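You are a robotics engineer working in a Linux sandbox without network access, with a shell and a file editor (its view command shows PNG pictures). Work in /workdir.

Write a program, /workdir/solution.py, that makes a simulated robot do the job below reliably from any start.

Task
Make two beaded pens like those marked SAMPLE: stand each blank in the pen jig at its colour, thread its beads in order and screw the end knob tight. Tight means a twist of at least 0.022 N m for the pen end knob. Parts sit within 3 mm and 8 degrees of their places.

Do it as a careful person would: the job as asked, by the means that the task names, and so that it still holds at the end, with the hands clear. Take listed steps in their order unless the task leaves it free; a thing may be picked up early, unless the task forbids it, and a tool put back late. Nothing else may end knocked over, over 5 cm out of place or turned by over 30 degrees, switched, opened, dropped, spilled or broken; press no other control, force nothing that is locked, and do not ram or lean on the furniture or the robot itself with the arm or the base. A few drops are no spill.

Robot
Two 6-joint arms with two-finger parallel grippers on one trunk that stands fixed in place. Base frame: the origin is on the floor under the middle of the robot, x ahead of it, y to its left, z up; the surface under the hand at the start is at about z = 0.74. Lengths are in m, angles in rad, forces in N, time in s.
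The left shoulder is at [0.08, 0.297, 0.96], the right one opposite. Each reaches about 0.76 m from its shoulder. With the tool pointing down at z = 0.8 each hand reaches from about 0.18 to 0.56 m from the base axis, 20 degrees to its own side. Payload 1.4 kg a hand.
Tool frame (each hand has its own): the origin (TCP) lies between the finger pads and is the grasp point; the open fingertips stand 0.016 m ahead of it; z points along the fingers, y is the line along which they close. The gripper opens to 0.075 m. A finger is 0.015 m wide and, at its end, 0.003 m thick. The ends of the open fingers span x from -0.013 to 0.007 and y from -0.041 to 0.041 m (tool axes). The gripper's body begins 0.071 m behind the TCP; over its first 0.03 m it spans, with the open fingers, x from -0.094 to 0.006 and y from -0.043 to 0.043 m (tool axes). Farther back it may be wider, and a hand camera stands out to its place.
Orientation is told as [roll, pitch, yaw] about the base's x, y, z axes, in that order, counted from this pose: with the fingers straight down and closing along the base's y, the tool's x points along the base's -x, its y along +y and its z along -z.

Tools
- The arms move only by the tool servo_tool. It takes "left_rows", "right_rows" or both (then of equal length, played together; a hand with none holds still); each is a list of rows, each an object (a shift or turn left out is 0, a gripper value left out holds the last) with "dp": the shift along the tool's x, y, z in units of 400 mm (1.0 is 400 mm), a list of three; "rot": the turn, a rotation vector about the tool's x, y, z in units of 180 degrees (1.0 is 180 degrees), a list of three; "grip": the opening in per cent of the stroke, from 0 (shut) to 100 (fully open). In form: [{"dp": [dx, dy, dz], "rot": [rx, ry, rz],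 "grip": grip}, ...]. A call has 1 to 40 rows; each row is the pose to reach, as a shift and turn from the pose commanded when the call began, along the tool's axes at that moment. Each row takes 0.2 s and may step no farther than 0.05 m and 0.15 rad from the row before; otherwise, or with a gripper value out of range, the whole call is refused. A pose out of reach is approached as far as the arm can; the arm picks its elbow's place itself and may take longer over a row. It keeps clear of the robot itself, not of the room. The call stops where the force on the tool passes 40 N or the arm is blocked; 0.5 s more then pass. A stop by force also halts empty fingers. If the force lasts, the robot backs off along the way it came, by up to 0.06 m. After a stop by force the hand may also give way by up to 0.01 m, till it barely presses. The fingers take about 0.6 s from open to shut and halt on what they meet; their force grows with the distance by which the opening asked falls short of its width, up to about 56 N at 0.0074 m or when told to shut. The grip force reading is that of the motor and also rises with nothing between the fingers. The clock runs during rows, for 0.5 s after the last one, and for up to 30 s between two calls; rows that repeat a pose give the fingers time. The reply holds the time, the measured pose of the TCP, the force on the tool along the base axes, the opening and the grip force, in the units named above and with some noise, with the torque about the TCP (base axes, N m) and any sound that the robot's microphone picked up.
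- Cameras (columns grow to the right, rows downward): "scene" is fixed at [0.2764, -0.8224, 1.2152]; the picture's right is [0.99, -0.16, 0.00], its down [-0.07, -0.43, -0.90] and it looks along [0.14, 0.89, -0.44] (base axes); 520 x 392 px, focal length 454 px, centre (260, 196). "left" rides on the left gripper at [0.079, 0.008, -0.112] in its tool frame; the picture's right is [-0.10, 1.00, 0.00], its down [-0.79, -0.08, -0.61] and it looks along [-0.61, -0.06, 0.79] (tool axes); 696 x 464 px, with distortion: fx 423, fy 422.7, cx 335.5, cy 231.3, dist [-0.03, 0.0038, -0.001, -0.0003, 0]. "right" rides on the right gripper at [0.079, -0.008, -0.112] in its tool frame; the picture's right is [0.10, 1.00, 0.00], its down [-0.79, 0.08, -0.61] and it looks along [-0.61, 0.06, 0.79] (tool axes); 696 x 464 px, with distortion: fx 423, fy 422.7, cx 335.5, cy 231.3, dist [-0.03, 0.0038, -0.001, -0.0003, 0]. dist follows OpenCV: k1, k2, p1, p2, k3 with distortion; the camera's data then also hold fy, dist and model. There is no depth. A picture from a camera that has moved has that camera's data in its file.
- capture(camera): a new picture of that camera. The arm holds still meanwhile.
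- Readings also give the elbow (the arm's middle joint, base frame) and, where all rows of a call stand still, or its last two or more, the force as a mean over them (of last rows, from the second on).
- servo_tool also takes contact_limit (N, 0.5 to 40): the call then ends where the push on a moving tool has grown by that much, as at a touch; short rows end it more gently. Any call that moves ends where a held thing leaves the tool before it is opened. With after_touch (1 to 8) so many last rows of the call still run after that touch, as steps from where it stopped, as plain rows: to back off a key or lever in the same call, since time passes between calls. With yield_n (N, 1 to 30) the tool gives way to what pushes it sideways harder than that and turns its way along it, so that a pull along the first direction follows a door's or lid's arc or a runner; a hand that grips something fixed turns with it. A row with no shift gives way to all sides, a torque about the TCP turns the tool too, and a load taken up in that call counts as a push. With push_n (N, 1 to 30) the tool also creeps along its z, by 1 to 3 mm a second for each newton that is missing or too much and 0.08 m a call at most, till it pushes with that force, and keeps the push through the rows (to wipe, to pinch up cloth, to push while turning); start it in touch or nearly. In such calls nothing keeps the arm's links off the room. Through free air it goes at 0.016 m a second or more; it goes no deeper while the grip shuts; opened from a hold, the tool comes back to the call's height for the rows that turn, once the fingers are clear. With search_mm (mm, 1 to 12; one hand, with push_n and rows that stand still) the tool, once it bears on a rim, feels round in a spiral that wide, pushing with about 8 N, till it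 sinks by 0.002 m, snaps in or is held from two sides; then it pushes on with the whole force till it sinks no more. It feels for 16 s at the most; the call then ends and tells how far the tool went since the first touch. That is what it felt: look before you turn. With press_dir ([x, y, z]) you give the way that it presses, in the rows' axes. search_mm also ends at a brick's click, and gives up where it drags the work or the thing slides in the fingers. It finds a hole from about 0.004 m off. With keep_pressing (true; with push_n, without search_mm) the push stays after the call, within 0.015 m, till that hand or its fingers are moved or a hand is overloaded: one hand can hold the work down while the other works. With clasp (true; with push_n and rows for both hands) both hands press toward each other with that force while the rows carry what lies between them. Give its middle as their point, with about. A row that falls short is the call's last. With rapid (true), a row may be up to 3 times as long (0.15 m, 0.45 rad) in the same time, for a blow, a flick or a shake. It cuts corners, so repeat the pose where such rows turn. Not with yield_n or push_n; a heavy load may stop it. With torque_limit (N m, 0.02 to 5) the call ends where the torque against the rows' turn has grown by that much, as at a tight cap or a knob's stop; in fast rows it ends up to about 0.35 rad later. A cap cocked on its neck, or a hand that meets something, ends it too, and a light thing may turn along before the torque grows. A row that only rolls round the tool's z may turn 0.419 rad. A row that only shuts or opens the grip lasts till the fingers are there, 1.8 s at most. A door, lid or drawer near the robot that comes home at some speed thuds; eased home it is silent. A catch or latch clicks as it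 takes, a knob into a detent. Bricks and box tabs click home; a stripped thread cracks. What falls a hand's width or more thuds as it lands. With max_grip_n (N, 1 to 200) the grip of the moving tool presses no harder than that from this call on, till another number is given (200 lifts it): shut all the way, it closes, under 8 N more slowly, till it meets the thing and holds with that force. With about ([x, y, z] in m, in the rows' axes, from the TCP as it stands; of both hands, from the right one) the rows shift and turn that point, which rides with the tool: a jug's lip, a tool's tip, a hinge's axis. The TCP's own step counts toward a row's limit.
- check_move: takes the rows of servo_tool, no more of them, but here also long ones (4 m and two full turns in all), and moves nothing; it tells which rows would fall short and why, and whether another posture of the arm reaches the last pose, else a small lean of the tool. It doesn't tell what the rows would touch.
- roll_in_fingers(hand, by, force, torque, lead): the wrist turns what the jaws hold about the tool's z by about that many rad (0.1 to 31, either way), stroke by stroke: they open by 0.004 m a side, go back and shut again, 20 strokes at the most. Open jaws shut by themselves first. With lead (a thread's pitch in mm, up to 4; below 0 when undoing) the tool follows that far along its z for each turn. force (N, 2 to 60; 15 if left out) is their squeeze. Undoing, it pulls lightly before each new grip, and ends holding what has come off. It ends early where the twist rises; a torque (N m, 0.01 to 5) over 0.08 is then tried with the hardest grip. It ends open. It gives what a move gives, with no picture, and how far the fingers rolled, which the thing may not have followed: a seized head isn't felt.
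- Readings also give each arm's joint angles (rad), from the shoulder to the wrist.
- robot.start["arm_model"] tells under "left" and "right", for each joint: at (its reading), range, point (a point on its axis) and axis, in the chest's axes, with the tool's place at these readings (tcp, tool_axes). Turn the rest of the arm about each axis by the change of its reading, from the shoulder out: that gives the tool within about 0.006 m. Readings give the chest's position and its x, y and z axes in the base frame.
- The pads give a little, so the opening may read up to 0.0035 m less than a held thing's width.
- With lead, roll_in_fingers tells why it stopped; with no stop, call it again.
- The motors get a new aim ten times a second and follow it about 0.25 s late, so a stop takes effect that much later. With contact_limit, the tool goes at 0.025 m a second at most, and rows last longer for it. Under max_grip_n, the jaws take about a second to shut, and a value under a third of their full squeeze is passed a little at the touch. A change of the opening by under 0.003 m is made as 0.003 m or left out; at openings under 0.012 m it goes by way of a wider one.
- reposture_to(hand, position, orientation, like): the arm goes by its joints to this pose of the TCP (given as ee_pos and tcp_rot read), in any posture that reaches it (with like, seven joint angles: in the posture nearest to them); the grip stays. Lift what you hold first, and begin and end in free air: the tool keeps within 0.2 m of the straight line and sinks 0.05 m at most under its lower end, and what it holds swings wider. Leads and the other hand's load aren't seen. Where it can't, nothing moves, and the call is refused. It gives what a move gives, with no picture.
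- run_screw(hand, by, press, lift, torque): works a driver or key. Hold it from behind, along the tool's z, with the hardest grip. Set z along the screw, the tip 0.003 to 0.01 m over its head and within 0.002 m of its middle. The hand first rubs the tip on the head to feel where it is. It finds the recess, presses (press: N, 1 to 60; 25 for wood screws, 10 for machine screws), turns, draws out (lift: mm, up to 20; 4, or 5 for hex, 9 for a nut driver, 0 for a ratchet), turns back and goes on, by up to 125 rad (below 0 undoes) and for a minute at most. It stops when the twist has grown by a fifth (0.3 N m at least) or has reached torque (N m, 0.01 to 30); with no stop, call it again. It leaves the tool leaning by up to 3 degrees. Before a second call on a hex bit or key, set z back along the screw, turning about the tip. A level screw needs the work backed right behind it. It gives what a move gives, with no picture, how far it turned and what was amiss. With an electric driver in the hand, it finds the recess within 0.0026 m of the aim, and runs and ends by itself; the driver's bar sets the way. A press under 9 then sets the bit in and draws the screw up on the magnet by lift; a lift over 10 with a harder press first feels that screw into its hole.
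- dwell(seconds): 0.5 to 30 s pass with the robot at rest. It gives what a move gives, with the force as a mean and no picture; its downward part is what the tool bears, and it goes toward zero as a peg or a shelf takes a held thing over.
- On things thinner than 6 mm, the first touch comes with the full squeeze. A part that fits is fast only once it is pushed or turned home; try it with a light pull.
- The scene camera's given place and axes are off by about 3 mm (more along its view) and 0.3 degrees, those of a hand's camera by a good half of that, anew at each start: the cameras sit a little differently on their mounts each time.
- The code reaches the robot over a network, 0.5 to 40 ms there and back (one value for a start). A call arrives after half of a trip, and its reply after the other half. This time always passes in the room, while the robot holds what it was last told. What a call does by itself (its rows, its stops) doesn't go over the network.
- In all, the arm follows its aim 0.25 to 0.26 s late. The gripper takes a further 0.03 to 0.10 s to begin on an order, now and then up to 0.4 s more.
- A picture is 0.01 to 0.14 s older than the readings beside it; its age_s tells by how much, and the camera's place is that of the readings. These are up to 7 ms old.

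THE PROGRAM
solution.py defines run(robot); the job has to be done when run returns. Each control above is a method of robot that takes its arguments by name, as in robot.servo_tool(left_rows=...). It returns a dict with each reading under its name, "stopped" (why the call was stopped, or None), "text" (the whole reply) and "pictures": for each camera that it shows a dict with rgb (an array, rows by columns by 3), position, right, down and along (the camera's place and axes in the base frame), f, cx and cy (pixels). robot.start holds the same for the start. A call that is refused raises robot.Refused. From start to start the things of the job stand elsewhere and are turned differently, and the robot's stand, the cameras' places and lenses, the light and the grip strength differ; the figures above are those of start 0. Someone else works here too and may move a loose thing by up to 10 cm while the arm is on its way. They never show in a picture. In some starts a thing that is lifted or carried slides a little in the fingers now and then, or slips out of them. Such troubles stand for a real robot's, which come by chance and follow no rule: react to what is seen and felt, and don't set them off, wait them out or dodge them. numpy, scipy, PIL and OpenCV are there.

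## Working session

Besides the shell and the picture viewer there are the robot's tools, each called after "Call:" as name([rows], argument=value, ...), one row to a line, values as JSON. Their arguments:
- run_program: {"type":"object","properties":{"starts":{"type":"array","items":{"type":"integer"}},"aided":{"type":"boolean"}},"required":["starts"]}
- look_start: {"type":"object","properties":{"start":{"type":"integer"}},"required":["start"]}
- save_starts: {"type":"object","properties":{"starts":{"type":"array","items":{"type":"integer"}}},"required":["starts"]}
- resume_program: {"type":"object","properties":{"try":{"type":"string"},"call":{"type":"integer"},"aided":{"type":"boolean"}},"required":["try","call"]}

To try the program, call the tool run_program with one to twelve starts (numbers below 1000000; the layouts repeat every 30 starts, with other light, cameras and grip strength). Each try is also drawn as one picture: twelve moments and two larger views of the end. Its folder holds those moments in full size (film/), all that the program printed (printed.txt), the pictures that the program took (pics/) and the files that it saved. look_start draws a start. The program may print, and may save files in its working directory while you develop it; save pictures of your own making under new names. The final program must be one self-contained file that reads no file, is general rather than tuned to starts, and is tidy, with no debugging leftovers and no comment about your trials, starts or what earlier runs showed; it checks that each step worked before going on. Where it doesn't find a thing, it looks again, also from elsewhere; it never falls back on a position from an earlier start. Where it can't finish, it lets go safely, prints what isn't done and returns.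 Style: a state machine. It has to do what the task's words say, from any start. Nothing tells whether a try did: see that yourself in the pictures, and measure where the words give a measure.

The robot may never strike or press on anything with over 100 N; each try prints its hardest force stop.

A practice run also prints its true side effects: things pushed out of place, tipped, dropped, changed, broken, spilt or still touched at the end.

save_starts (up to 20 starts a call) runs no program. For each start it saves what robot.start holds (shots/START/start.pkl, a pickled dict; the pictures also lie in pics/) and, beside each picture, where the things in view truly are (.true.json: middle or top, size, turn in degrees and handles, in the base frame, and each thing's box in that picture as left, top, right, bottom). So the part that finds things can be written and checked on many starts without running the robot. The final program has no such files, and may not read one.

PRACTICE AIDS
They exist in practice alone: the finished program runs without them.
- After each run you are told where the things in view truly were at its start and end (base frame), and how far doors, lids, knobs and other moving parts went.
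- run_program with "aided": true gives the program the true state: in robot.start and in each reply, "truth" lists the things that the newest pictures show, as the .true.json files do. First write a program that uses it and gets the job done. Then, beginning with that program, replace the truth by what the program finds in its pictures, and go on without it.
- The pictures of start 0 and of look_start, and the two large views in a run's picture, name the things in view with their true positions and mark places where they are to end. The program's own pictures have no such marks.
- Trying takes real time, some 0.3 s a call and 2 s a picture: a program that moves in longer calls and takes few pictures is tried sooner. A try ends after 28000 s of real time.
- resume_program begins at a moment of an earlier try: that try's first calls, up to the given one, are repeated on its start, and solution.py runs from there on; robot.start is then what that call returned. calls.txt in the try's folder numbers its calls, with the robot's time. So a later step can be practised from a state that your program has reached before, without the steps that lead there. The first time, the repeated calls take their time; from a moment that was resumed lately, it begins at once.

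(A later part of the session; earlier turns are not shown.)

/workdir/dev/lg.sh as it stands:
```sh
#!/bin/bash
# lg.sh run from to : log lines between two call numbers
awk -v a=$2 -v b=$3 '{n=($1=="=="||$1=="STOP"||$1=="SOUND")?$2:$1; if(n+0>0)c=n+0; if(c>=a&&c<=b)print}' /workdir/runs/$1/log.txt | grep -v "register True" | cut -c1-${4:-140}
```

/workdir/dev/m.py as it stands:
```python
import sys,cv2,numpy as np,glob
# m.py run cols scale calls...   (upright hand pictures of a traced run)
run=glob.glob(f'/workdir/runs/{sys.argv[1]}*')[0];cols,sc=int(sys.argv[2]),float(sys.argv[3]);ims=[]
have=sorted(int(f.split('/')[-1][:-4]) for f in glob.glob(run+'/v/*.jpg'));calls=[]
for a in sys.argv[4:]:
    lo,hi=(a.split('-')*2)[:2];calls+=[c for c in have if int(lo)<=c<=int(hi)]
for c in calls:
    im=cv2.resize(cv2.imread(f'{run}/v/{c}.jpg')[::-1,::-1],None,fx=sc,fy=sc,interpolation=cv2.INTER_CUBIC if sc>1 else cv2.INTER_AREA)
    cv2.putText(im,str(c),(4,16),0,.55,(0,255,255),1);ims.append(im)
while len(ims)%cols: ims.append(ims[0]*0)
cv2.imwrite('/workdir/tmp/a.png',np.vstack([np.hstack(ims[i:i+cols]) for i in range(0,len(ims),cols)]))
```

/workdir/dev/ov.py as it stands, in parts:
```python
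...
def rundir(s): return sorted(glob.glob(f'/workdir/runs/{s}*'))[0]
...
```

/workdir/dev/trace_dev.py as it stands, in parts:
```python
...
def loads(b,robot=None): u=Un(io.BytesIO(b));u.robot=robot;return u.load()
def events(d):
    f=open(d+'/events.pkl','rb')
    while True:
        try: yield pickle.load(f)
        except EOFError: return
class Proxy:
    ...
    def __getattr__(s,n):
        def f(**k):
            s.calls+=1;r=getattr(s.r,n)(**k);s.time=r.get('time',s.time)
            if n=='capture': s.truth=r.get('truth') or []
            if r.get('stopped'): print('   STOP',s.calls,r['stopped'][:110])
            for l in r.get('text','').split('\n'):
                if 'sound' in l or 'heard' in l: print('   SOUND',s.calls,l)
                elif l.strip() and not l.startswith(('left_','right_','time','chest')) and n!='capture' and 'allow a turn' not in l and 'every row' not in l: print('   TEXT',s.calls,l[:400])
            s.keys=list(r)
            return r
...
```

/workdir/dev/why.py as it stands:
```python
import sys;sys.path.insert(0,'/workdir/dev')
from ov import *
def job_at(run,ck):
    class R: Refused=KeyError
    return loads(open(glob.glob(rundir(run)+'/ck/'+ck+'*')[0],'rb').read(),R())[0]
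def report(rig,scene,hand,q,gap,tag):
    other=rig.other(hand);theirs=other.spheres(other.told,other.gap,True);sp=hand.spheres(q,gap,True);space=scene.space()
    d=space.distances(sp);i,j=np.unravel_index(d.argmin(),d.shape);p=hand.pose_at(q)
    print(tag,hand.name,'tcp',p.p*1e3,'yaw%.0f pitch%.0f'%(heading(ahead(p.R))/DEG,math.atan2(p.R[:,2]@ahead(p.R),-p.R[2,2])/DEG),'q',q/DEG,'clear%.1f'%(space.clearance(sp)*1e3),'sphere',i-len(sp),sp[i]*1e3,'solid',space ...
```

```bash
cd /workdir; sed -i "s/and 'every row' not in l/and 'every row' not in l and 'stops so far' not in l/" dev/trace_dev.py; sh dev/lg.sh 035_start31 110 260 170 | grep -v settle
```

```text
   114 shows_part teal -1 True
== 114 inspect ('pink', 0) t186 real256
   119 locate cream ball q1.82 at[ 470.6 -259.   749.1] tilt144 e[0.6 1.  0.1] T38
   119 locate white barrel q0.99 at[ 468.  -258.5  751.3] tilt135 e[-83.  -56.5   1.3] T0
   119 locate end knob q0.90 at[ 472.6 -259.1  749.9] tilt0 e[ -73.4 -330.1    1.9] T0
   123 locate cream ball q1.79 at[ 469.7 -258.9  748.8] tilt35 e[-0.3  1.1 -0.2] T38
   123 locate white barrel None
   123 locate end knob q0.95 at[ 469.6 -257.   749.9] tilt88 e[ -76.4 -328.     1.9] T0
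== 123 pick ('pink', 0) t207 real272
   grasp right 40/54 g14 z4>29/20
   125 follow_loose d[-1.4 -0.9  1.4] e[-1.7  0.2  1.3] T38
   127 follow_loose d[-0.   0.4  0.4] e[-0.3  1.5  0.3] T38
   132 follow_loose d[ 0.3  0.4 -0.7] e[ 0.   1.9 -0.4] T38
   133 grip 15.1 F15.1 z755.9
   135 follow_held n1 q0.62 seen0.88 loc[ 9.8  3.2 14.7] tilt41.5 e[ 0.6  6.4 -1.1] T65
== 135 thread ('pink', 0) t223 real285
   140 follow_held n2 q0.76 seen0.89 loc[12.1  2.8 10.8] tilt0.2 e[ 1.7  3.4 -3.4] T40
   140 find_marks rod q1.19 seen0.93 d[ 2.3  2.2 -2.2] at[500.4 -53.5 907.8] foot[-5.4 -5.  15.9]
   STOP 143 stopped in row 4 (right hand): the held thing left the tool; the commanded pose is now the measured one
   SOUND 143 heard: thud
   TEXT 143 stopped in row 4 (right hand): the held thing left the tool; the commanded pose is now the measured one
thread: the right hand was stopped
== 143 recover ('pink', 0) t237 real297
   152 shows_part pink -1 True
== 152 survey ('pink', 0) t258 real310
   197 find_loose None
== 197 inspect ('teal', 0) t294 real367
   202 locate purple cube q1.73 at[447.   67.5 754. ] tilt0 e[ 1.  -1.5 -1. ] T0
== 202 pick ('teal', 0) t327 real382
   grasp right 85/25 g14 z5>22/25
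   205 follow_loose d[-1.2  5.2  0.2] e[-0.2  3.7 -0.8] T0
   207 follow_loose d[-1.6  3.6  2.5] e[-0.6  2.1  1.5] T0
   212 follow_loose d[-0.   0.7 -0.7] e[-0.6  2.7  0.8] T0
   213 grip 14.7 F16.2 z758.9
   215 follow_held n1 q2.33 seen0.48 loc[ 0.6  0.3 12.1] tilt0.9 e[1. 3. 1.] T1
== 215 thread ('teal', 0) t347 real395
   220 follow_held n2 q2.01 seen0.56 loc[ 2.8  0.2 13.6] tilt0.3 e[ 3.1  0.9 -0.8] T3
   220 find_marks rod q1.57 seen1.00 d[ 1.5  1.7 -1.8] at[ 499.9 -124.2  908.2] foot[-2.8 -0.8 14.5]
   226 follow_held n2 q2.06 seen0.55 loc[ 2.8  0.3 13.6] tilt0.1 e[ 2.8  0.4 -1.5] T2
   226 find_marks rod q1.63 seen0.78 d[ 0.2 -0.6 -1.4] at[ 500.1 -124.8  906.8] foot[-0.3  0.2  4.2]
   229 follow_held n2 q2.02 seen0.56 loc[ 2.7  0.4 13.7] tilt0.2 e[ 2.5 -0.3 -1.6] T3
   229 find_marks rod q1.59 seen0.32 d[-0.3 -0.2  0. ] at[ 499.8 -124.9  906.8] foot[ 0.8  0.8 -4.9]
   234 shows_part teal 0 True
== 234 inspect ('teal', 1) t370 real418
   239 locate gold spacer None
   239 locate yellow daisy q1.85 at[ 533.8 -413.   743.5] tilt0 e[-0.2  1.  -1.5] T0
== 239 pick ('teal', 1) t382 real425
   grasp right -10/25 g14 z3>22/25
   241 follow_loose d[-1.  -0.7  1.4] e[-1.2  0.3 -0.1] T0
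   243 follow_loose d[-0.6 -0.7  0.3] e[-0.8  0.3 -1.3] T0
   247 follow_loose d[-0.   0.2  0.1] e[-0.8  0.5 -1.2] T0
   248 grip 19.9 F14.3 z748.1
   250 follow_held n1 q2.13 seen0.70 loc[ 3.8  0.5 12.7] tilt0.9 e[ 0.4  0.5 -0.2] T1
== 250 thread ('teal', 1) t396 real436
   255 follow_held n2 q2.03 seen0.70 loc[ 4.   0.4 12.2] tilt0.2 e[ 2.2 -0.1 -0.1] T0
   255 find_marks rod q1.55 seen1.00 d[ 1.   0.2 -1.2] at[ 499.5 -125.7  908.8] foot[-1.7 -0.6 17.5]
```

```bash
cd /workdir; grep -n "^==\|^[a-z]" runs/035_start31/log.txt | cut -c1-90 | grep -n "pink', 0\|^[0-9]*:[a-z]" ; rm -f tmp/a.png; python dev/ov.py 6 locate,follow_loose,follow_held 035_start31:123-140
```

```text
8:50:== 114 inspect ('pink', 0) t186 real256
9:57:== 123 pick ('pink', 0) t207 real272
10:66:== 135 thread ('pink', 0) t223 real285
11:74:thread: the right hand was stopped
12:75:== 143 recover ('pink', 0) t237 real297
13:77:== 152 survey ('pink', 0) t258 real310
27:182:inspect: the green ball is no longer where it was
33:211:== 443 inspect ('pink', 0) t672 real664
34:218:== 452 pick ('pink', 0) t698 real680
35:227:== 464 thread ('pink', 0) t715 real690
```

View /workdir/tmp/a.png

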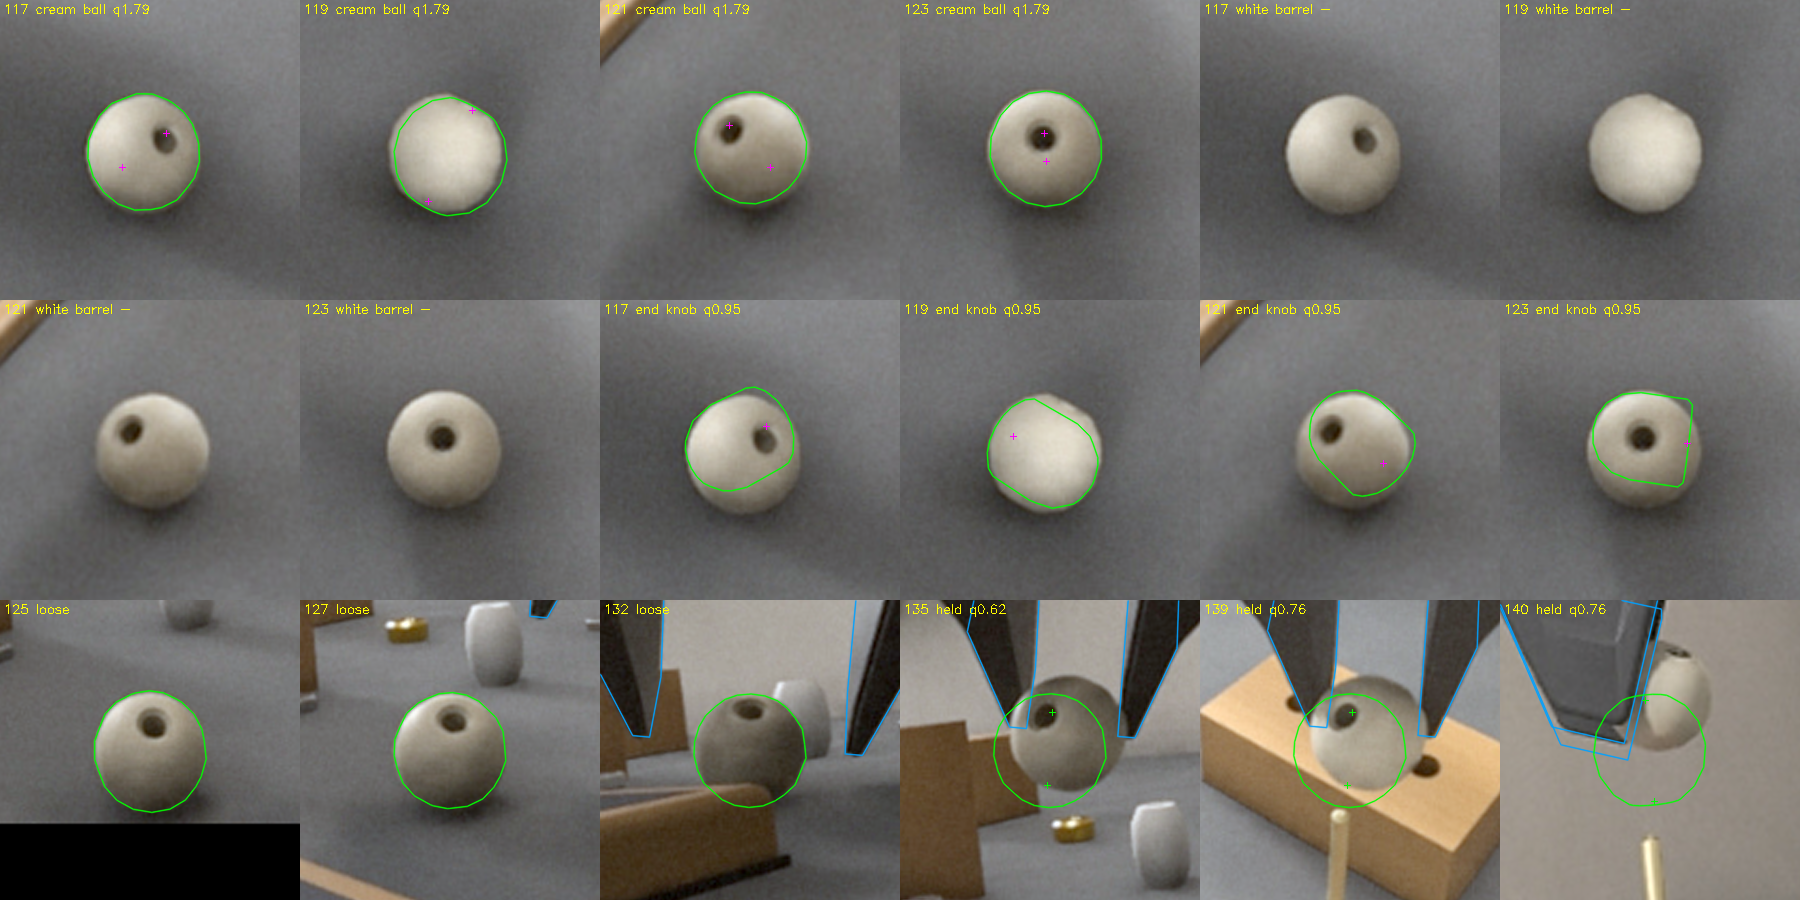

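```bash
cd /workdir; sh dev/lg.sh 035_start31 443 560 170 ; rm -f tmp/a.png; python dev/ov.py 6 follow_loose,follow_held 035_start31:452-490
```

```text
   443 shows_part teal 4 True
== 443 inspect ('pink', 0) t672 real664
   448 locate cream ball q1.93 at[ 402.2 -187.1  758.4] tilt82 e[0.2 0.9 1.4] T100
   448 locate white barrel q0.94 at[ 404.6 -188.   757.7] tilt105 e[ -93.4  -63.  -111.3] T0
   448 locate end knob q1.26 at[ 403.4 -184.7  758.3] tilt90 e[  14.4 -270.7    2.3] T0
   452 locate cream ball q1.81 at[ 402.2 -187.2  758.3] tilt81 e[0.2 0.8 1.3] T100
   452 locate white barrel q0.79 at[ 403.8 -185.   758.1] tilt74 e[ -94.2  -60.  -110.9] T0
   452 locate end knob q1.16 at[ 401.5 -184.9  758.5] tilt90 e[  12.5 -270.9    2.5] T0
== 452 pick ('pink', 0) t698 real680
   grasp right 88/-19 g14 z1>15/80
   454 follow_loose d[ 0.3 -2.4  2.7] e[ 0.5 -1.6  3.9] T100
   455 settle n1 miss[1.2 3.  3. ]
   456 follow_loose d[ 0.2 -1.2  2.9] e[ 0.4 -0.5  4.1] T100
   460 settle n4 miss[-0.6 -0.3 -0. ]
   461 follow_loose d[-0.1 -0.4  0.5] e[ 0.3 -0.9  4.7] T100
   462 grip 16.7 F15.3 z759.7
   464 follow_held n1 q2.10 seen0.60 loc[2.  0.1 8.1] tilt85.3 e[ 0.7 -0.3  2.4] T98
== 464 thread ('pink', 0) t715 real690
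   467 settle n1 miss[1.1 0.1 2. ]
   469 follow_held n2 q0.86 seen0.60 loc[1.5 0.  8.7] tilt0.2 e[ 1.2 -2.6 -0.9] T17
   469 find_marks rod q1.66 seen1.00 d[ 3.8 -0.4 -1.4] at[502.  -56.  908.6] foot[-2.   0.6 16.7]
   471 settle n2 miss[-0.3  0.2  0.6]
   473 follow_held n2 q0.79 seen0.60 loc[1.3 0.1 9. ] tilt0.2 e[ 0.6 -0.8 -0.3] T17
   473 find_marks rod q1.67 seen0.99 d[-0.3  1.2  0.1] at[501.7 -54.8 908.7] foot[ 0.3 -0.8  4.1]
   476 follow_held n2 q0.64 seen0.60 loc[1.2 0.1 9.2] tilt0.6 e[ 1.7 -0.5 -0.7] T17
   476 find_marks rod q1.74 seen0.32 d[0.3 1.  0. ] at[502.  -53.9 908.7] foot[ 2.  -0.5 -6.3]
   481 shows_part pink 0 True
== 481 inspect ('pink', 1) t736 real708
   486 locate gold spacer q1.97 at[ 603.2 -113.9  743.5] tilt0 e[-0.8  1.1 -0.5] T0
   486 locate yellow daisy q1.06 at[ 601.5 -115.3  742.8] tilt0 e[ 103.5    9.7 -111.2] T0
== 486 pick ('pink', 1) t751 real716
   grasp right 60/35 g14 z4>29/35
   488 follow_loose d[ 0.8 -0.2 -1. ] e[ 0.1  0.8 -1.5] T0
   489 settle n1 miss[0.8 2.  4.3]
   490 follow_loose d[ 0.8 -0.3 -0.9] e[ 0.1  0.8 -1.4] T0
   494 settle n4 miss[-0.9  1.1  1.1]
   495 follow_loose d[-0.4  0.4 -0.2] e[-0.3  1.2 -1.6] T0
   496 grip 14.6 F14.9 z747.4
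   498 follow_held n1 q1.75 seen0.66 loc[ 4.6  0.1 12.6] tilt1.3 e[ 1.1  1.2 -0.4] T1
== 498 thread ('pink', 1) t768 real727
   501 settle n1 miss[ 0.  -1.   0.5]
   503 follow_held n2 q2.24 seen0.65 loc[ 4.7 -0.  12.5] tilt0.2 e[ 2.1 -0.6  0.4] T1
   503 find_marks rod q1.41 seen1.00 d[ 1.4 -0.1 -0.3] at[499.5 -55.7 909.7] foot[-1.5 -1.  13.7]
   509 settle n6 miss[ 0.2 -0.1  0.6]
   511 follow_held n2 q2.20 seen0.66 loc[ 4.7  0.1 12.5] tilt0.2 e[ 1.6  0.3 -0.2] T0
   511 find_marks rod q1.44 seen0.94 d[-0.4  0.1 -0.9] at[499.1 -55.6 908.9] foot[ 0.5 -0.1  4.9]
   514 follow_held n2 q2.19 seen0.65 loc[ 4.6 -0.  12.5] tilt0.1 e[ 1.7 -0.8 -0. ] T1
   514 find_marks rod q1.26 seen0.31 d[-0.1 -0.   0. ] at[499.  -55.6 908.9] foot[ 0.7 -0.1 -6.9]
   519 shows_part pink 1 True
== 519 inspect ('pink', 2) t793 real749
   524 locate red book q2.03 at[544.5 107.7 749. ] tilt0 e[ 1.5 -1.3 -2. ] T0
== 524 pick ('pink', 2) t805 real756
   grasp left -52/30 g14 z4>-39/30
   526 follow_loose d[-1.1  0.2  0.9] e[ 0.4 -1.1 -1.1] T0
   527 settle n1 miss[-1.3  0.9  5.5]
   528 follow_loose d[-0.5 -0.4 -0.3] e[ 0.9 -1.7 -2.3] T0
   530 settle n2 miss[-0.2 -0.3  0.5]
   531 follow_loose d[-0.5  0.4  1. ] e[ 0.4 -1.3 -1.3] T0
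   532 grip 17.7 F15.6 z751.7
   534 follow_held n1 q2.69 seen0.53 loc[ 2.2  0.2 10.6] tilt0.7 e[ 0.5 -1.2 -0.6] T0
== 534 thread ('pink', 2) t818 real765
   538 settle n2 miss[0.1 1.7 0. ]
   540 follow_held n2 q2.44 seen0.54 loc[ 2.1  0.1 10.6] tilt0.2 e[ 2.2 -0.   1. ] T0
   540 find_marks rod q1.60 seen1.00 d[ 2.2  0.8 -0.6] at[500.3 -54.8 909.4] foot[-2.   0.8 13.7]
   545 settle n5 miss[ 0.3  0.1 -1.6]
   547 follow_held n2 q2.57 seen0.51 loc[ 2.1  0.3 10.7] tilt0.3 e[ 0.7 -0.5 -0.9] T0
   547 find_marks rod q1.55 seen0.93 d[-1.8 -1.2 -2.8] at[498.6 -55.9 906.7] foot[2.1 1.4 4.5]
   554 settle n7 miss[-0.6 -0.5 -0.9]
   556 follow_held n2 q2.50 seen0.53 loc[ 2.1  0.2 10.8] tilt0.2 e[-0.1 -1.5  0.1] T0
   556 find_marks rod q1.58 seen0.91 d[-0.7  0.2 -1.9] at[497.9 -55.8 904.7] foot[ 0.  -0.7  4.5]
   559 follow_held n2 q2.51 seen0.53 loc[ 2.   0.2 10.8] tilt0.1 e[ 0.5 -0.7 -0.4] T0
   559 find_marks rod q1.53 seen0.32 d[ 0.2 -0.2  0. ] at[498.1 -56.  904.7] foot[ 0.4 -0.8 -6. ]
```

View /workdir/tmp/a.png

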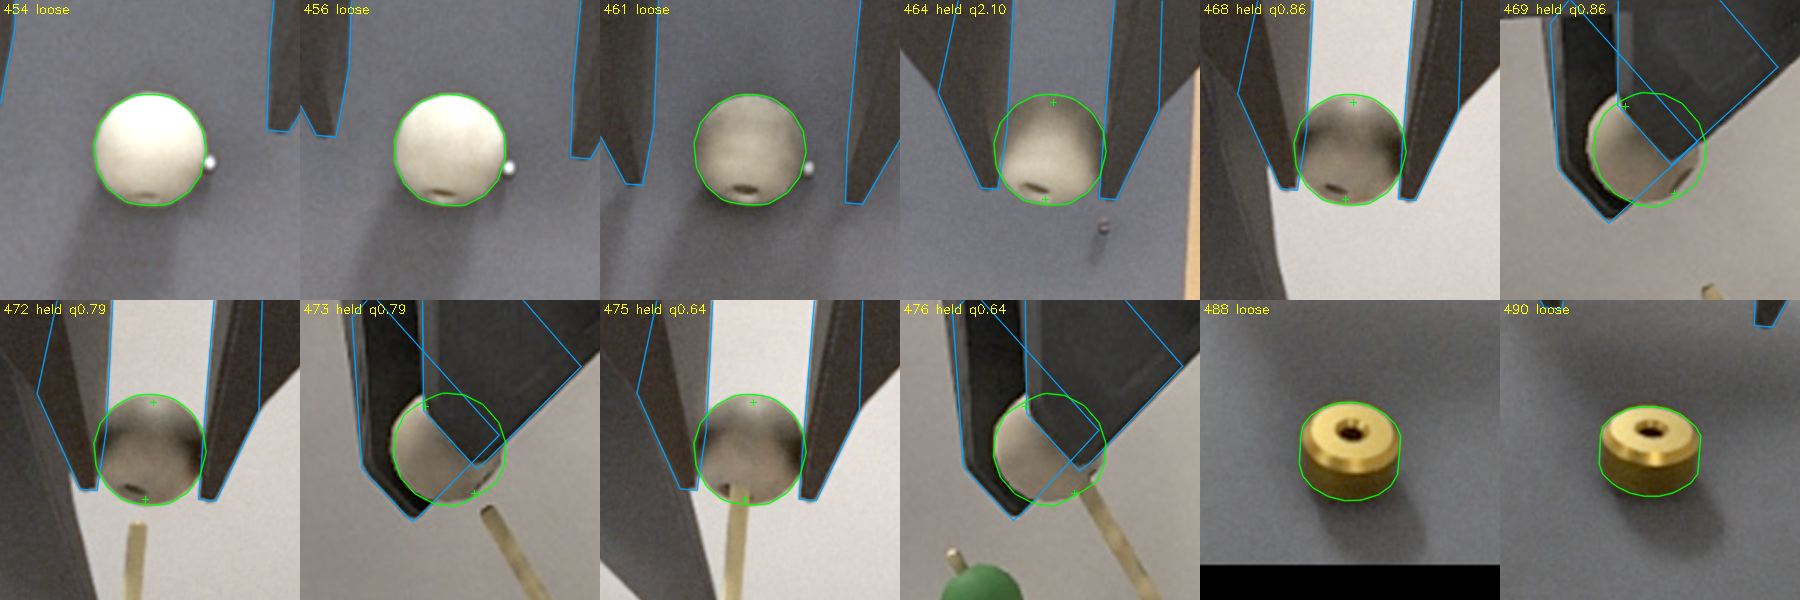

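```bash
cd /workdir; ls runs/035_start31 runs/035_start31/film | head -40; sh dev/lg.sh 035_start31 476 481 170; awk '$1>=470 && $1<=482' runs/035_start31/moves.txt | cut -c1-220; rm -f tmp/a.png; python dev/m.py 035_start31 3 0.9 480-481 518-519 563-564
```

```text
runs/035_start31:
calls.txt
ck
events.pkl
film
film.png
log.txt
moves.txt
pens_used.py
pics
printed.txt
solution.py
v

runs/035_start31/film:
00_0s.png
01_77s.png
02_121s.png
03_196s.png
04_279s.png
05_447s.png
06_626s.png
07_910s.png
08_1063s.png
09_1312s.png
10_1540s.png
11_1818s.png
   476 follow_held n2 q0.64 seen0.60 loc[1.2 0.1 9.2] tilt0.6 e[ 1.7 -0.5 -0.7] T17
   476 find_marks rod q1.74 seen0.32 d[0.3 1.  0. ] at[502.  -53.9 908.7] foot[ 2.  -0.5 -6.3]
   481 shows_part pink 0 True
== 481 inspect ('pink', 1) t736 real708
470 r 4 t727.4 grip [502.5 -54.6 923.1] lag [-0.4  1.2  2.7] dq [0.01, -0.39, -0.15, 0.42, -0.02, 0.1] gap16.7 F [0.0, 0.9, 1.0] 
471 r 4 t728.7 grip [502.5 -55.6 920.9] lag [-0.3  0.5  2.7] dq [-0.09, -0.41, 0.01, 0.17, -0.1, 0.15] gap16.7 F [-0.7, 0.2, 1.5] 
474 r 6 t731.0 grip [504.3 -54.4 910.5] lag [1.5 1.7 3.9] dq [-0.06, -0.15, -0.28, -0.22, -0.09, 0.18] gap16.7 F [-1.1, -1.1, 2.2] 
477 r 5 t733.0 grip [506.5 -54.4 909.3] lag [ 3.7  1.7 21.4] dq [0.2, -1.84, 0.29, -1.93, 0.51, 0.07] gap16.7 F [-8.3, -3.1, 7.0] 
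478 r 1 t734.0 grip [503.7 -55.3 895. ] lag [0.9 0.7 7.1] dq [0.08, -0.73, 0.05, -0.31, 0.23, -0.01] gap31.7 F [-3.0, -1.6, 1.4] 
479 r 7 t735.9 grip [464.9 -67.3 895.6] lag [ 0.8 -0.8 -2.3] dq [-0.05, 0.33, -0.22, 0.29, -0.11, -0.06] gap31.7 F [-1.0, -2.2, 0.4] 
482 l 18 t740.4 grip [290.4 330.3 991.2] lag [-0.5  0.9  2.4] dq [-0.41, -0.31, -0.3, 0.3, -0.15, -0.37] gap75.0 F [1.2, -0.6, 0.6] 
```

View /workdir/tmp/a.png

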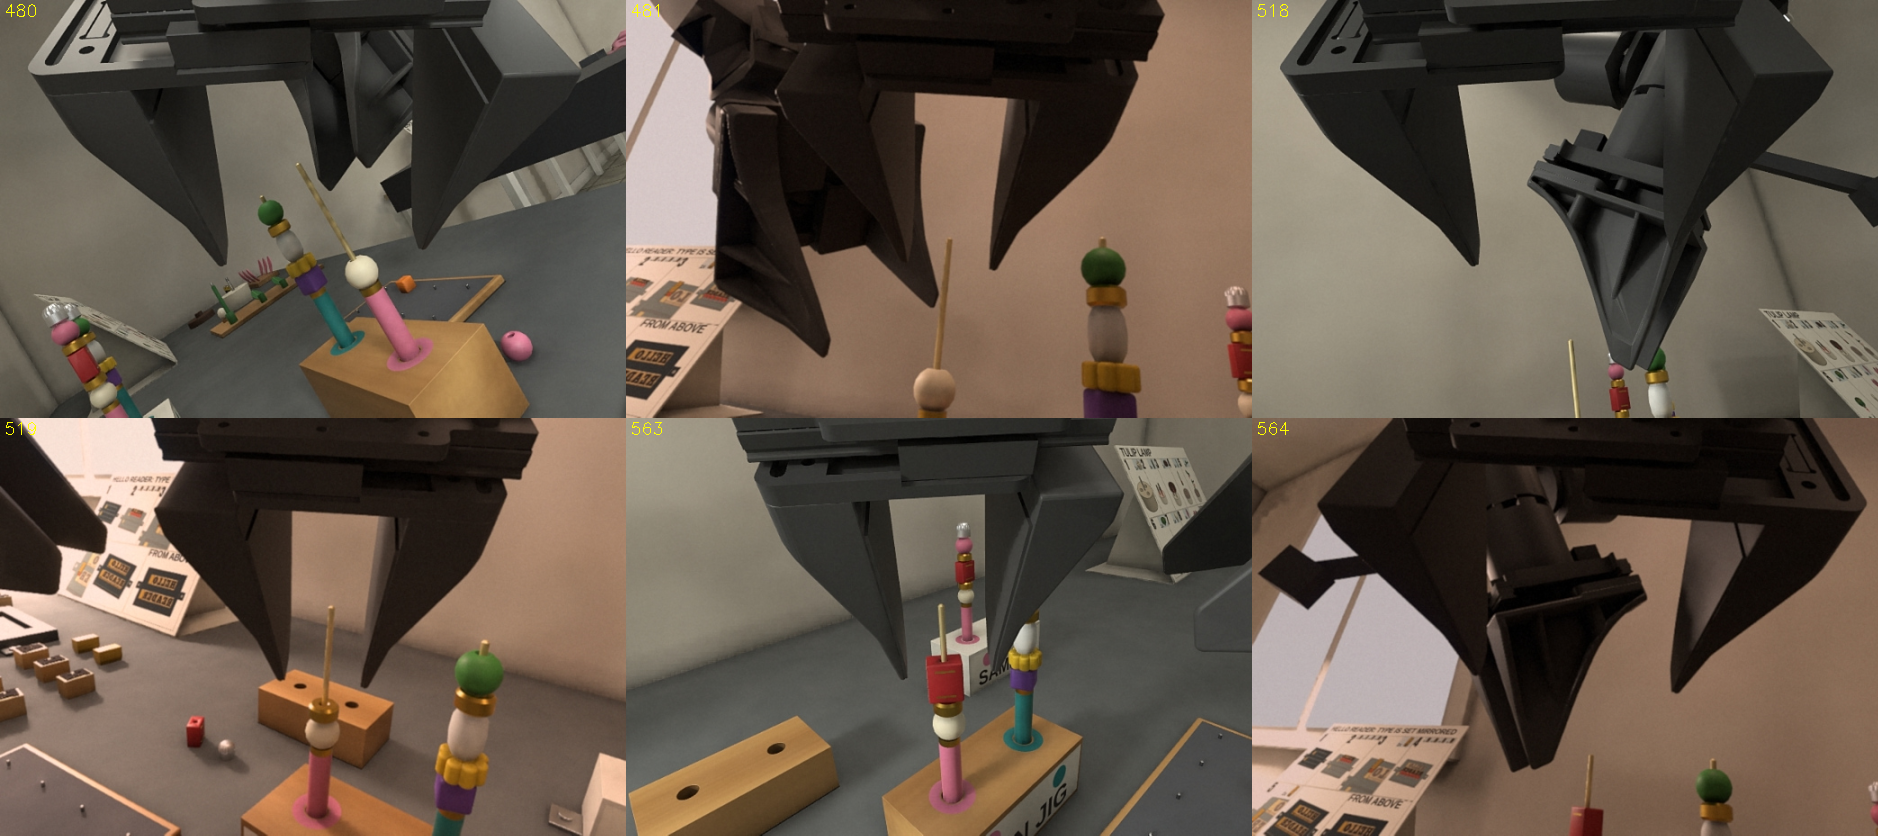

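View /workdir/runs/035_start31/film.png

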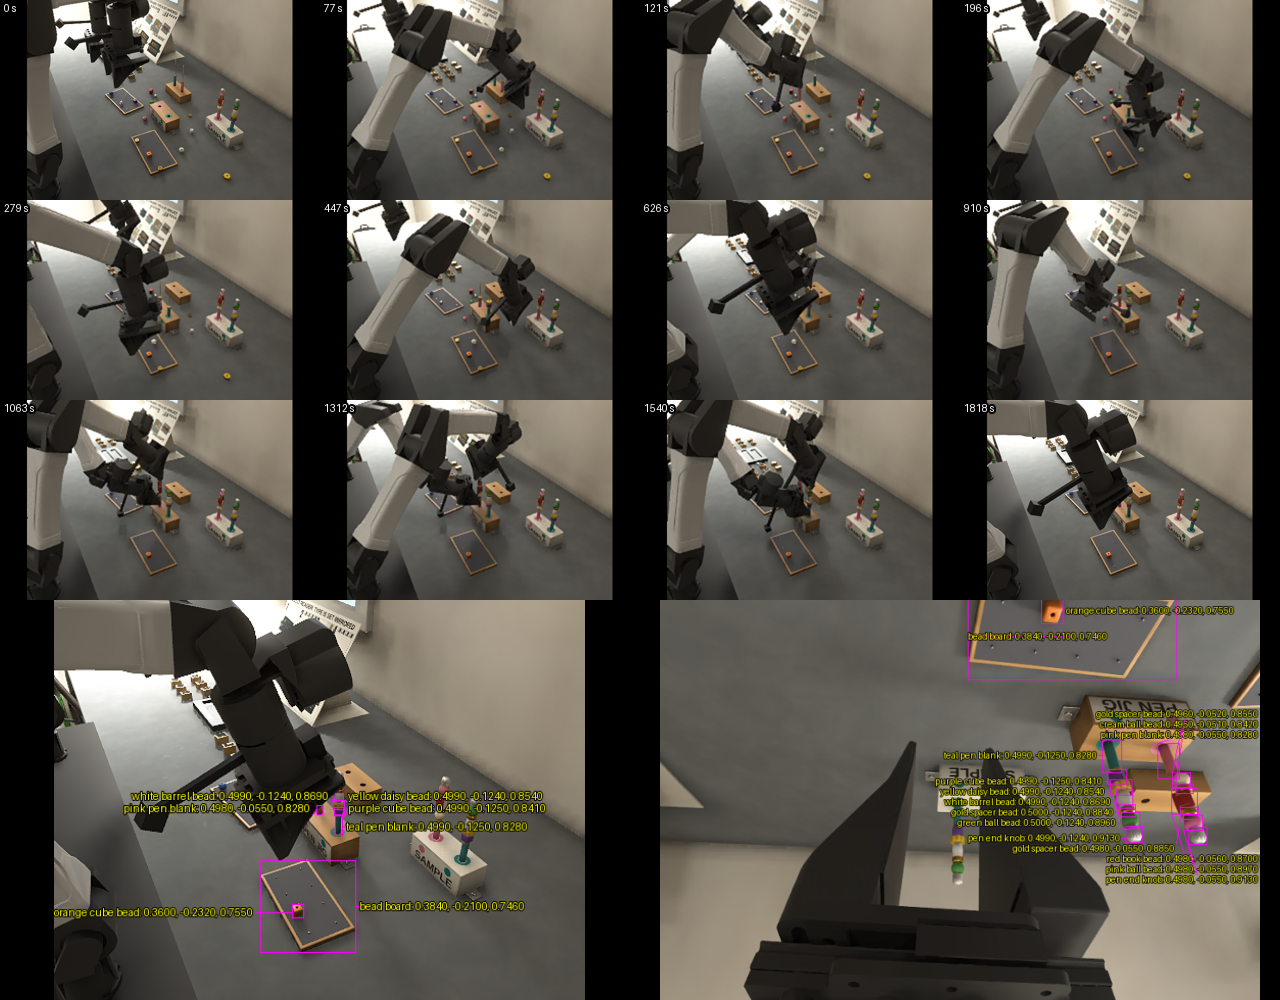

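```bash
cd /workdir; cat runs/035_start31/printed.txt | tail -30 | cut -c1-600; grep "^==" runs/035_start31/log.txt | tail -12; ls runs/035_start31/v | sort -n | tail -12
```

```text
thread: the right hand was stopped
inspect: the green ball is no longer where it was
SUM calls 1017 t 1817 real 3544 pens {'pink': 6, 'teal': 6} tight {'pink', 'teal'} setbacks ["135:thread('pink', 0)", "344:inspect('teal', 4)"]
== 600 inspect ('pink', 4) t900 real833
== 605 pick ('pink', 4) t910 real839
== 619 thread ('pink', 4) t932 real853
== 639 inspect ('pink', 5) t954 real874
== 644 pick ('pink', 5) t965 real881
== 655 start_knob ('pink', 5) t980 real893
== 695 tighten ('pink', 6) t1029 real1035
== 818 inspect ('teal', 5) t1364 real2624
== 823 pick ('teal', 5) t1376 real2659
== 835 start_knob ('teal', 5) t1397 real2685
== 866 tighten ('teal', 6) t1441 real2756
== 1015 finish ('teal', 6) t1811 real3541
840.jpg
845.jpg
846.jpg
852.jpg
853.jpg
855.jpg
856.jpg
859.jpg
863.jpg
869.jpg
881.jpg
883.jpg
```

```bash
cd /workdir; sh dev/lg.sh 035_start31 655 822 170; awk '$1>=695 && $1<=722' runs/035_start31/moves.txt | cut -c1-220; cat > /tmp/t.py <<'E'
import sys;sys.path.insert(0,'/workdir/dev')
from why import *
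seen=set()
for c,st,name,b,r in events(rundir('035_start31')):
    if c<480 or name not in('follow_held','find_marks','shows_part'): continue
    a,k=loads(b)
    vs=[x for x in a if isinstance(x,list) and x and isinstance(x[0],View)][0]
    for v in vs:
        for t in getattr(v,'truth',[]):
            if 'cream' in t['name'] and abs(t['centre'][1]+.055)<.02 and v.call not in seen:
                seen.add(v.call);print(v.call,t['centre'],t['tilt'],end=' | ')
E
python /tmp/t.py
```

```text
   655 follow_held n1 q1.11 seen0.56 loc[ 1.4  0.1 10.9] tilt0.6 e[ 0.9 -1.6  0.3] T1
== 655 start_knob ('pink', 5) t980 real893
   658 settle n1 miss[-0.7  1.1  0.3]
   660 follow_held n2 q1.20 seen0.56 loc[ 1.8  0.5 10.6] tilt0.3 e[ 2.4 -0.1 -0.1] T0
   660 find_marks rod q1.13 seen1.00 d[ 2.1 -0.1 -0.8] at[500.3 -55.7 909.2] foot[-3.4  1.6 14. ]
   667 settle n7 miss[-0.4  0.5 -1.6]
   669 follow_held n2 q1.18 seen0.53 loc[ 1.6  0.5 10.3] tilt0.3 e[ 0.9 -1.2  1.1] T0
   669 find_marks rod q1.09 seen0.42 d[1.  0.7 3.7] at[501.2 -55.  913. ] foot[-1.5 -0.1 -1.6]
   674 settle n5 miss[ 0.  0. -0.]
   676 follow_held n2 q1.22 seen0.54 loc[ 1.7  0.6 10.4] tilt0.3 e[ 1.2 -0.9  0. ] T0
   676 find_marks rod q0.14 seen0.96 d[ 0.1  1.  -0.7] at[501.3 -54.  912.3] foot[-0.2 -0.9  4. ]
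   681 settle n5 miss[-0.5  0.1 -0.6]
   683 follow_held n2 q1.17 seen0.54 loc[ 1.8  0.5 10.3] tilt0.2 e[1.8 0.1 1. ] T0
   683 find_marks rod q0.14 seen0.78 d[-0.  -0.   0.7] at[501.3 -54.  913. ] foot[-0.6  0.1  2.3]
   686 follow_held n2 q1.15 seen0.54 loc[ 1.8  0.6 10.2] tilt0.3 e[ 0.7 -0.4  0.2] T0
   686 find_marks rod q0.78 seen0.27 d[-1.  -0.4  0. ] at[500.3 -54.4 913. ] foot[ 0.4  0.  -4.5]
   689 find_marks pink ball q1.68 seen0.88 d[-0.1 -3.   4. ] at[500.7 -57.4 900.2] foot[ 0.4 -0.  11.8]
   692 find_marks pink ball q1.63 seen0.90 d[ 0.3 -0.7  2.9] at[502.1 -57.6 906.8] foot[ 0.1  0.7 12.6]
== 695 tighten ('pink', 6) t1029 real1035
   697 find_marks pink blank q1.72 seen1.00 d[-0.  -0.1  0. ] at[498.1 -55.8 795. ]
   700 settle n2 miss[ 0.7 -0.2  1.8]
   701 grip 11.0 F20.3 z805.4
   710 find_marks pink ball q0.59 seen0.80 d[1.8 0.8 0.3] at[500.  -54.8 915.1]
   STOP 805 stopped in row 12 (right hand): the torque grew by the amount asked; the commanded pose is now the measured on
   TEXT 805 stopped in row 12 (right hand): the torque grew by the amount asked; the commanded pose is now the measured one
   STOP 809 stopped in row 3 (right hand): the torque grew by the amount asked; the commanded pose is now the measured one
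   TEXT 809 stopped in row 3 (right hand): the torque grew by the amount asked; the commanded pose is now the measured one
   STOP 813 stopped in row 3 (right hand): the torque grew by the amount asked; the commanded pose is now the measured one
   TEXT 813 stopped in row 3 (right hand): the torque grew by the amount asked; the commanded pose is now the measured one
== 818 inspect ('teal', 5) t1364 real2624
695 l 6 t1029.1 grip [500.1 -55.4 951.8] lag [0.1 1.4 4.3] dq [-0.12, -1.86, 2.66, -1.4, 0.39, 0.06] gap28.3 F [-6.4, 3.7, -1.6] 
696 l 26 t1036.6 grip [458.6 -39.9 820.1] lag [1.9 2.2 5.7] dq [-0.14, -0.84, 0.37, -0.19, 0.07, -0.7] gap36.3 F [0.0, 0.6, 0.5] 
698 l 7 t1038.7 grip [494.1 -54.5 818.2] lag [-0.7  0.1  5.8] dq [0.02, -0.91, 0.46, -0.04, 0.23, -0.12] gap36.3 F [-0.9, 0.9, 1.3] 
699 l 4 t1040.0 grip [493.5 -53.1 808.2] lag [-1.2  1.4  3.7] dq [-0.06, -0.86, 0.6, 0.2, 0.17, -0.14] gap36.3 F [-0.8, 0.3, 0.6] 
700 l 4 t1041.3 grip [495.5 -54.9 806.4] lag [0.3 1.5 5. ] dq [0.06, -0.81, 0.36, 0.15, 0.42, -0.18] gap36.3 F [-1.4, 1.4, 2.7] 
701 l 1 t1043.5 grip [495.2 -55.4 805.4] lag [0. 1. 4.] dq [0.03, -0.7, 0.3, 0.23, 0.23, -0.1] gap11.0 F [-0.3, 0.6, 0.8] {'max_grip_n': 22}
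702 r 15 t1047.2 grip [496.3 -58.2 944.5] lag [-1.9 -2.6 -0.3] dq [-0.05, -0.42, 0.52, 0.21, 0.02, -0.23] gap29.5 F [-3.5, -2.1, -1.3] 
707 r 9 t1049.7 grip [499.5 -57.  938.3] lag [ 1.3 -1.4  3.5] dq [-0.19, -0.36, -0.11, 0.06, -0.35, -0.37] gap29.5 F [1.0, -0.1, 0.4] 
709 r 15 t1053.3 grip [496.9 -55.7 936.4] lag [-1.3 -0.1  1.6] dq [-0.05, -0.59, 0.69, -0.24, 0.1, 0.09] gap29.5 F [0.0, 0.0, 0.3] 
711 r 3 t1054.8 grip [500.7 -54.6 919. ] lag [0.6 0.2 2.9] dq [-0.02, -0.56, 0.37, -0.43, 0.14, 0.06] gap29.5 F [0.1, 0.0, 0.0] 
712 r 1 t1056.5 grip [500.1 -54.6 916.5] lag [0.1 0.2 0.4] dq [-0.1, -0.0, -0.07, 0.08, -0.05, -0.27] gap13.2 F [9.6, 2.4, 2.3] {'max_grip_n': 18.0}
713 r 13 t1062.8 grip [499.8 -55.8 915.8] lag [-0.3 -1.  -0.3] dq [-0.04, -0.32, 0.68, -0.68, -0.26, -0.24] gap13.2 F [-4.3, -3.9, -0.3] {'torque_limit': 0.045}
714 r 1 t1063.8 grip [500.3 -55.2 916.7] lag [ 0.2 -0.4  0.6] dq [-0.07, -0.15, 0.14, -0.14, -0.29, -0.0] gap28.2 F [-1.5, -1.9, -0.6] 
715 r 16 t1067.5 grip [499.8 -53.3 919.2] lag [-0.3  1.5  3. ] dq [0.11, 0.23, -1.16, 0.96, 0.16, -0.19] gap28.2 F [0.1, 0.9, 0.3] 
716 r 1 t1069.3 grip [499.6 -53.1 915.7] lag [-0.5  1.7 -0.4] dq [0.11, 0.18, -0.25, 0.08, 0.08, 0.11] gap13.1 F [0.4, 0.4, 0.5] {'max_grip_n': 18.0}
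717 r 13 t1075.7 grip [500.7 -56.1 915.4] lag [ 0.6 -1.4 -0.7] dq [-0.18, -0.11, 0.39, -0.47, -0.39, -0.08] gap13.1 F [-3.3, -3.6, -0.3] {'torque_limit': 0.045}
718 r 1 t1076.6 grip [500.8 -55.9 916.2] lag [ 0.8 -1.2  0. ] dq [-0.22, -0.09, 0.15, -0.21, -0.42, -0.13] gap28.1 F [0.1, -0.4, 0.3] 
719 r 16 t1080.3 grip [499.1 -53.2 917.9] lag [-1.   1.6  1.8] dq [0.15, -0.55, 0.57, -0.47, 0.16, 0.23] gap28.1 F [-5.7, -0.7, -1.0] 
720 r 1 t1082.1 grip [499.4 -52.8 917.5] lag [-0.7  2.   1.4] dq [0.12, -0.22, 0.12, -0.17, -0.01, 0.02] gap13.1 F [-2.4, -0.5, -0.9] {'max_grip_n': 18.0}
721 r 13 t1088.4 grip [502.  -55.2 917.3] lag [ 2.  -0.5  1.2] dq [-0.14, -0.06, 0.03, -0.45, -0.32, -0.3] gap13.1 F [-5.2, -4.9, 0.3] {'torque_limit': 0.045}
722 r 1 t1089.4 grip [502.  -55.5 917.4] lag [ 2.  -0.7  1.3] dq [-0.16, -0.08, 0.05, -0.44, -0.23, -0.28] gap28.1 F [0.5, -0.3, 0.8] 
480 [0.498, -0.055, 0.842] 0 | 481 [0.498, -0.055, 0.842] 0 | 498 [0.498, -0.055, 0.842] 0 | 502 [0.498, -0.055, 0.842] 0 | 503 [0.498, -0.055, 0.842] 0 | 510 [0.498, -0.055, 0.842] 0 | 511 [0.498, -0.055, 0.842] 0 | 513 [0.498, -0.055, 0.842] 0 | 514 [0.498, -0.055, 0.842] 0 | 518 [0.498, -0.055, 0.842] 0 | 519 [0.498, -0.055, 0.842] 0 | 534 [0.498, -0.055, 0.842] 0 | 539 [0.498, -0.055, 0.842] 0 | 540 [0.498, -0.055, 0.842] 0 | 546 [0.498, -0.055, 0.842] 0 | 547 [0.498, -0.055, 0.842] 0 | 555 [0.497, -0.055, 0.842] 0 | 556 [0.497, -0.055, 0.842] 0 | 558 [0.498, -0.055, 0.842] 0 | 559 [0.498, -0.055, 0.842] 0 | 563 [0.497, -0.055, 0.842] 0 | 564 [0.497, -0.055, 0.842] 0 | 580 [0.497, -0.055, 0.842] 0 | 584 [0.497, -0.055, 0.842] 0 | 585 [0.497, -0.055, 0.842] 0 | 591 [0.497, -0.055, 0.842] 0 | 592 [0.497, -0.055, 0.842] 0 | 594 [0.497, -0.055, 0.842] 0 | 595 [0.497, -0.055, 0.842] 0 | 599 [0.497, -0.055, 0.842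] 0 | 600 [0.497, -0.055, 0.842] 0 | 619 [0.497, -0.055, 0.842] 0 | 624 [0.497, -0.055, 0.842] 0 | 625 [0.497, -0.055, 0.842] 0 | 630 [0.497, -0.055, 0.842] 0 | 631 [0.497, -0.055, 0.842] 0 | 633 [0.497, -0.055, 0.842] 0 | 634 [0.497, -0.055, 0.842] 0 | 638 [0.497, -0.056, 0.842] 0 | 639 [0.497, -0.056, 0.842] 0 | 655 [0.497, -0.056, 0.842] 0 | 659 [0.497, -0.056, 0.842] 0 | 660 [0.497, -0.056, 0.842] 0 | 668 [0.496, -0.057, 0.845] 2 | 669 [0.496, -0.057, 0.845] 2 | 675 [0.497, -0.057, 0.85] 2 | 676 [0.497, -0.057, 0.85] 2 | 682 [0.497, -0.057, 0.849] 2 | 683 [0.497, -0.057, 0.849] 2 | 685 [0.497, -0.057, 0.842] 2 | 686 [0.497, -0.057, 0.842] 2 | 689 [0.494, -0.053, 0.847] 1 | 692 [0.494, -0.052, 0.853] 1 | 697 [0.495, -0.052, 0.842] 1 | 708 [0.495, -0.052, 0.842] 1 | 710 [0.495, -0.052, 0.842] 0 | 835 [0.495, -0.051, 0.842] 7 | 839 [0.495, -0.051, 0.842] 7 | 840 [0.495, -0.051, 0.842] 7 | 845 [0.495, -0.051, 0.842] 7 | 846 [0.495, -0.051, 0.842] 7 | 852 [0.495, -0.051, 0.842] 7 | 853 [0.495, -0.051, 0.842] 7 | 855 [0.495, -0.051, 0.842] 7 | 856 [0.495, -0.051, 0.842] 7 | 859 [0.495, -0.051, 0.842] 7 | 863 [0.495, -0.051, 0.842] 7 | 869 [0.495, -0.051, 0.842] 7 | 881 [0.495, -0.051, 0.842] 7 | 883 [0.495, -0.051, 0.842] 7 | 
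```

```bash
cd /workdir; awk '$1>=656 && $1<=695' runs/035_start31/moves.txt | cut -c1-200 | sed 's/dq.*gap/gap/'; rm -f tmp/a.png; python dev/m.py 035_start31 3 0.9 668-669 676 685-686 689 692 697 840
```

```text
656 l 10 t983.1 grip [495.1 -52.7 946. ] lag [-2.3  3.  -1. ] gap13.3 F [-3.4, 3.1, -2.1] 
657 r 14 t986.8 grip [ 443.5 -138.8  928.3] lag [ 1.6 -1.   2.6] gap74.5 F [0.7, -1.2, 0.4] 
658 l 4 t988.1 grip [496.9 -54.6 932.4] lag [-0.6  1.   0.3] gap13.3 F [-0.8, 1.1, -0.8] 
661 l 4 t990.1 grip [498.6 -56.2 924.4] lag [-1.5 -0.2  2.6] gap13.3 F [-4.0, 4.9, -0.8] 
662 l 4 t991.4 grip [499.9 -56.4 923.1] lag [-1.5 -0.6  3.5] gap13.3 F [1.4, -1.3, 0.3] 
663 l 4 t992.9 grip [499.3 -56.  916.9] lag [-1.7  0.2 -1.6] gap13.3 F [-3.5, 2.8, -1.3] 
664 l 4 t994.2 grip [499.3 -55.6 919.5] lag [-1.9  1.  -1.5] gap13.3 F [-2.5, 1.4, -2.3] 
665 l 4 t995.6 grip [499.7 -55.5 918.1] lag [-1.6  1.7 -4. ] gap13.3 F [4.3, -6.8, 0.4] 
666 l 4 t996.9 grip [499.5 -55.5 922.5] lag [-2.2  1.7 -1.4] gap13.3 F [2.7, -4.3, 2.1] 
667 l 4 t998.3 grip [499.8 -55.7 920.2] lag [-2.4  1.6 -3.4] gap13.3 F [4.6, -5.6, 0.9] 
670 l 4 t1000.2 grip [500.  -55.2 926.2] lag [-1.2  0.2  1.1] gap13.3 F [6.9, -9.1, 1.7] 
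671 l 4 t1001.5 grip [499.9 -55.8 921.7] lag [-2.7 -0.9 -2.7] gap13.3 F [-4.6, 4.0, -1.0] 
672 l 4 t1002.9 grip [499.5 -55.5 924.8] lag [-3.5 -0.3 -2.4] gap13.3 F [8.2, -10.2, 1.4] 
673 l 4 t1004.2 grip [500.3 -55.6 925.1] lag [-3.3 -0.3 -2.2] gap13.3 F [0.9, -1.9, -0.1] 
674 l 4 t1005.6 grip [501.2 -55.5 925.2] lag [-2.5  0.1 -2.2] gap13.3 F [0.5, -2.4, 2.3] 
677 l 4 t1007.6 grip [500.9 -54.4 922.2] lag [-0.4  0.1 -2.5] gap13.3 F [2.2, -2.7, 0.8] 
678 l 4 t1008.9 grip [500.4 -54.1 924.1] lag [-1.5  0.  -2.5] gap13.3 F [4.6, -6.9, 2.6] 
679 l 4 t1010.3 grip [500.3 -54.2 928.3] lag [-2.2  0.3  1.2] gap13.3 F [1.6, -2.1, 1.4] 
680 l 4 t1011.6 grip [500.6 -54.6 924.1] lag [-2.4  0.  -1.1] gap13.3 F [2.7, -3.0, 0.4] 
681 l 4 t1013.0 grip [500.9 -54.5 924.1] lag [-2.6 -0.2 -1.4] gap13.3 F [3.6, -4.7, 0.5] 
684 l 4 t1014.9 grip [500.9 -55.  917.2] lag [-2.4 -0.8 -0.4] gap13.3 F [2.2, -1.4, 0.1] 
687 r 14 t1019.0 grip [ 293.2 -327.5  995.2] lag [-0.7  2.8 -1. ] gap74.5 F [1.1, 0.4, 0.4] 
688 l 15 t1022.5 grip [500.3 -57.5 920.8] lag [ 0.1 -0.5  3.2] gap13.3 F [-11.9, 6.0, -3.2] 
690 l 3 t1023.8 grip [501.4 -56.8 924. ] lag [1.3 0.1 2.5] gap13.3 F [-5.8, 3.2, -1.8] 
691 l 3 t1024.9 grip [501.4 -56.9 928.2] lag [ 1.5 -0.1  2.8] gap13.3 F [-2.4, 1.2, -2.1] 
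693 l 4 t1026.4 grip [501.4 -56.8 918.7] lag [1.4 0.1 1.2] gap13.3 F [6.9, -2.2, 1.6] 
694 l 1 t1027.3 grip [500.2 -56.8 918.6] lag [0.1 0.1 1.1] gap28.3 F [-0.6, 0.4, -0.3] 
695 l 6 t1029.1 grip [500.1 -55.4 951.8] lag [0.1 1.4 4.3] gap28.3 F [-6.4, 3.7, -1.6] 
```

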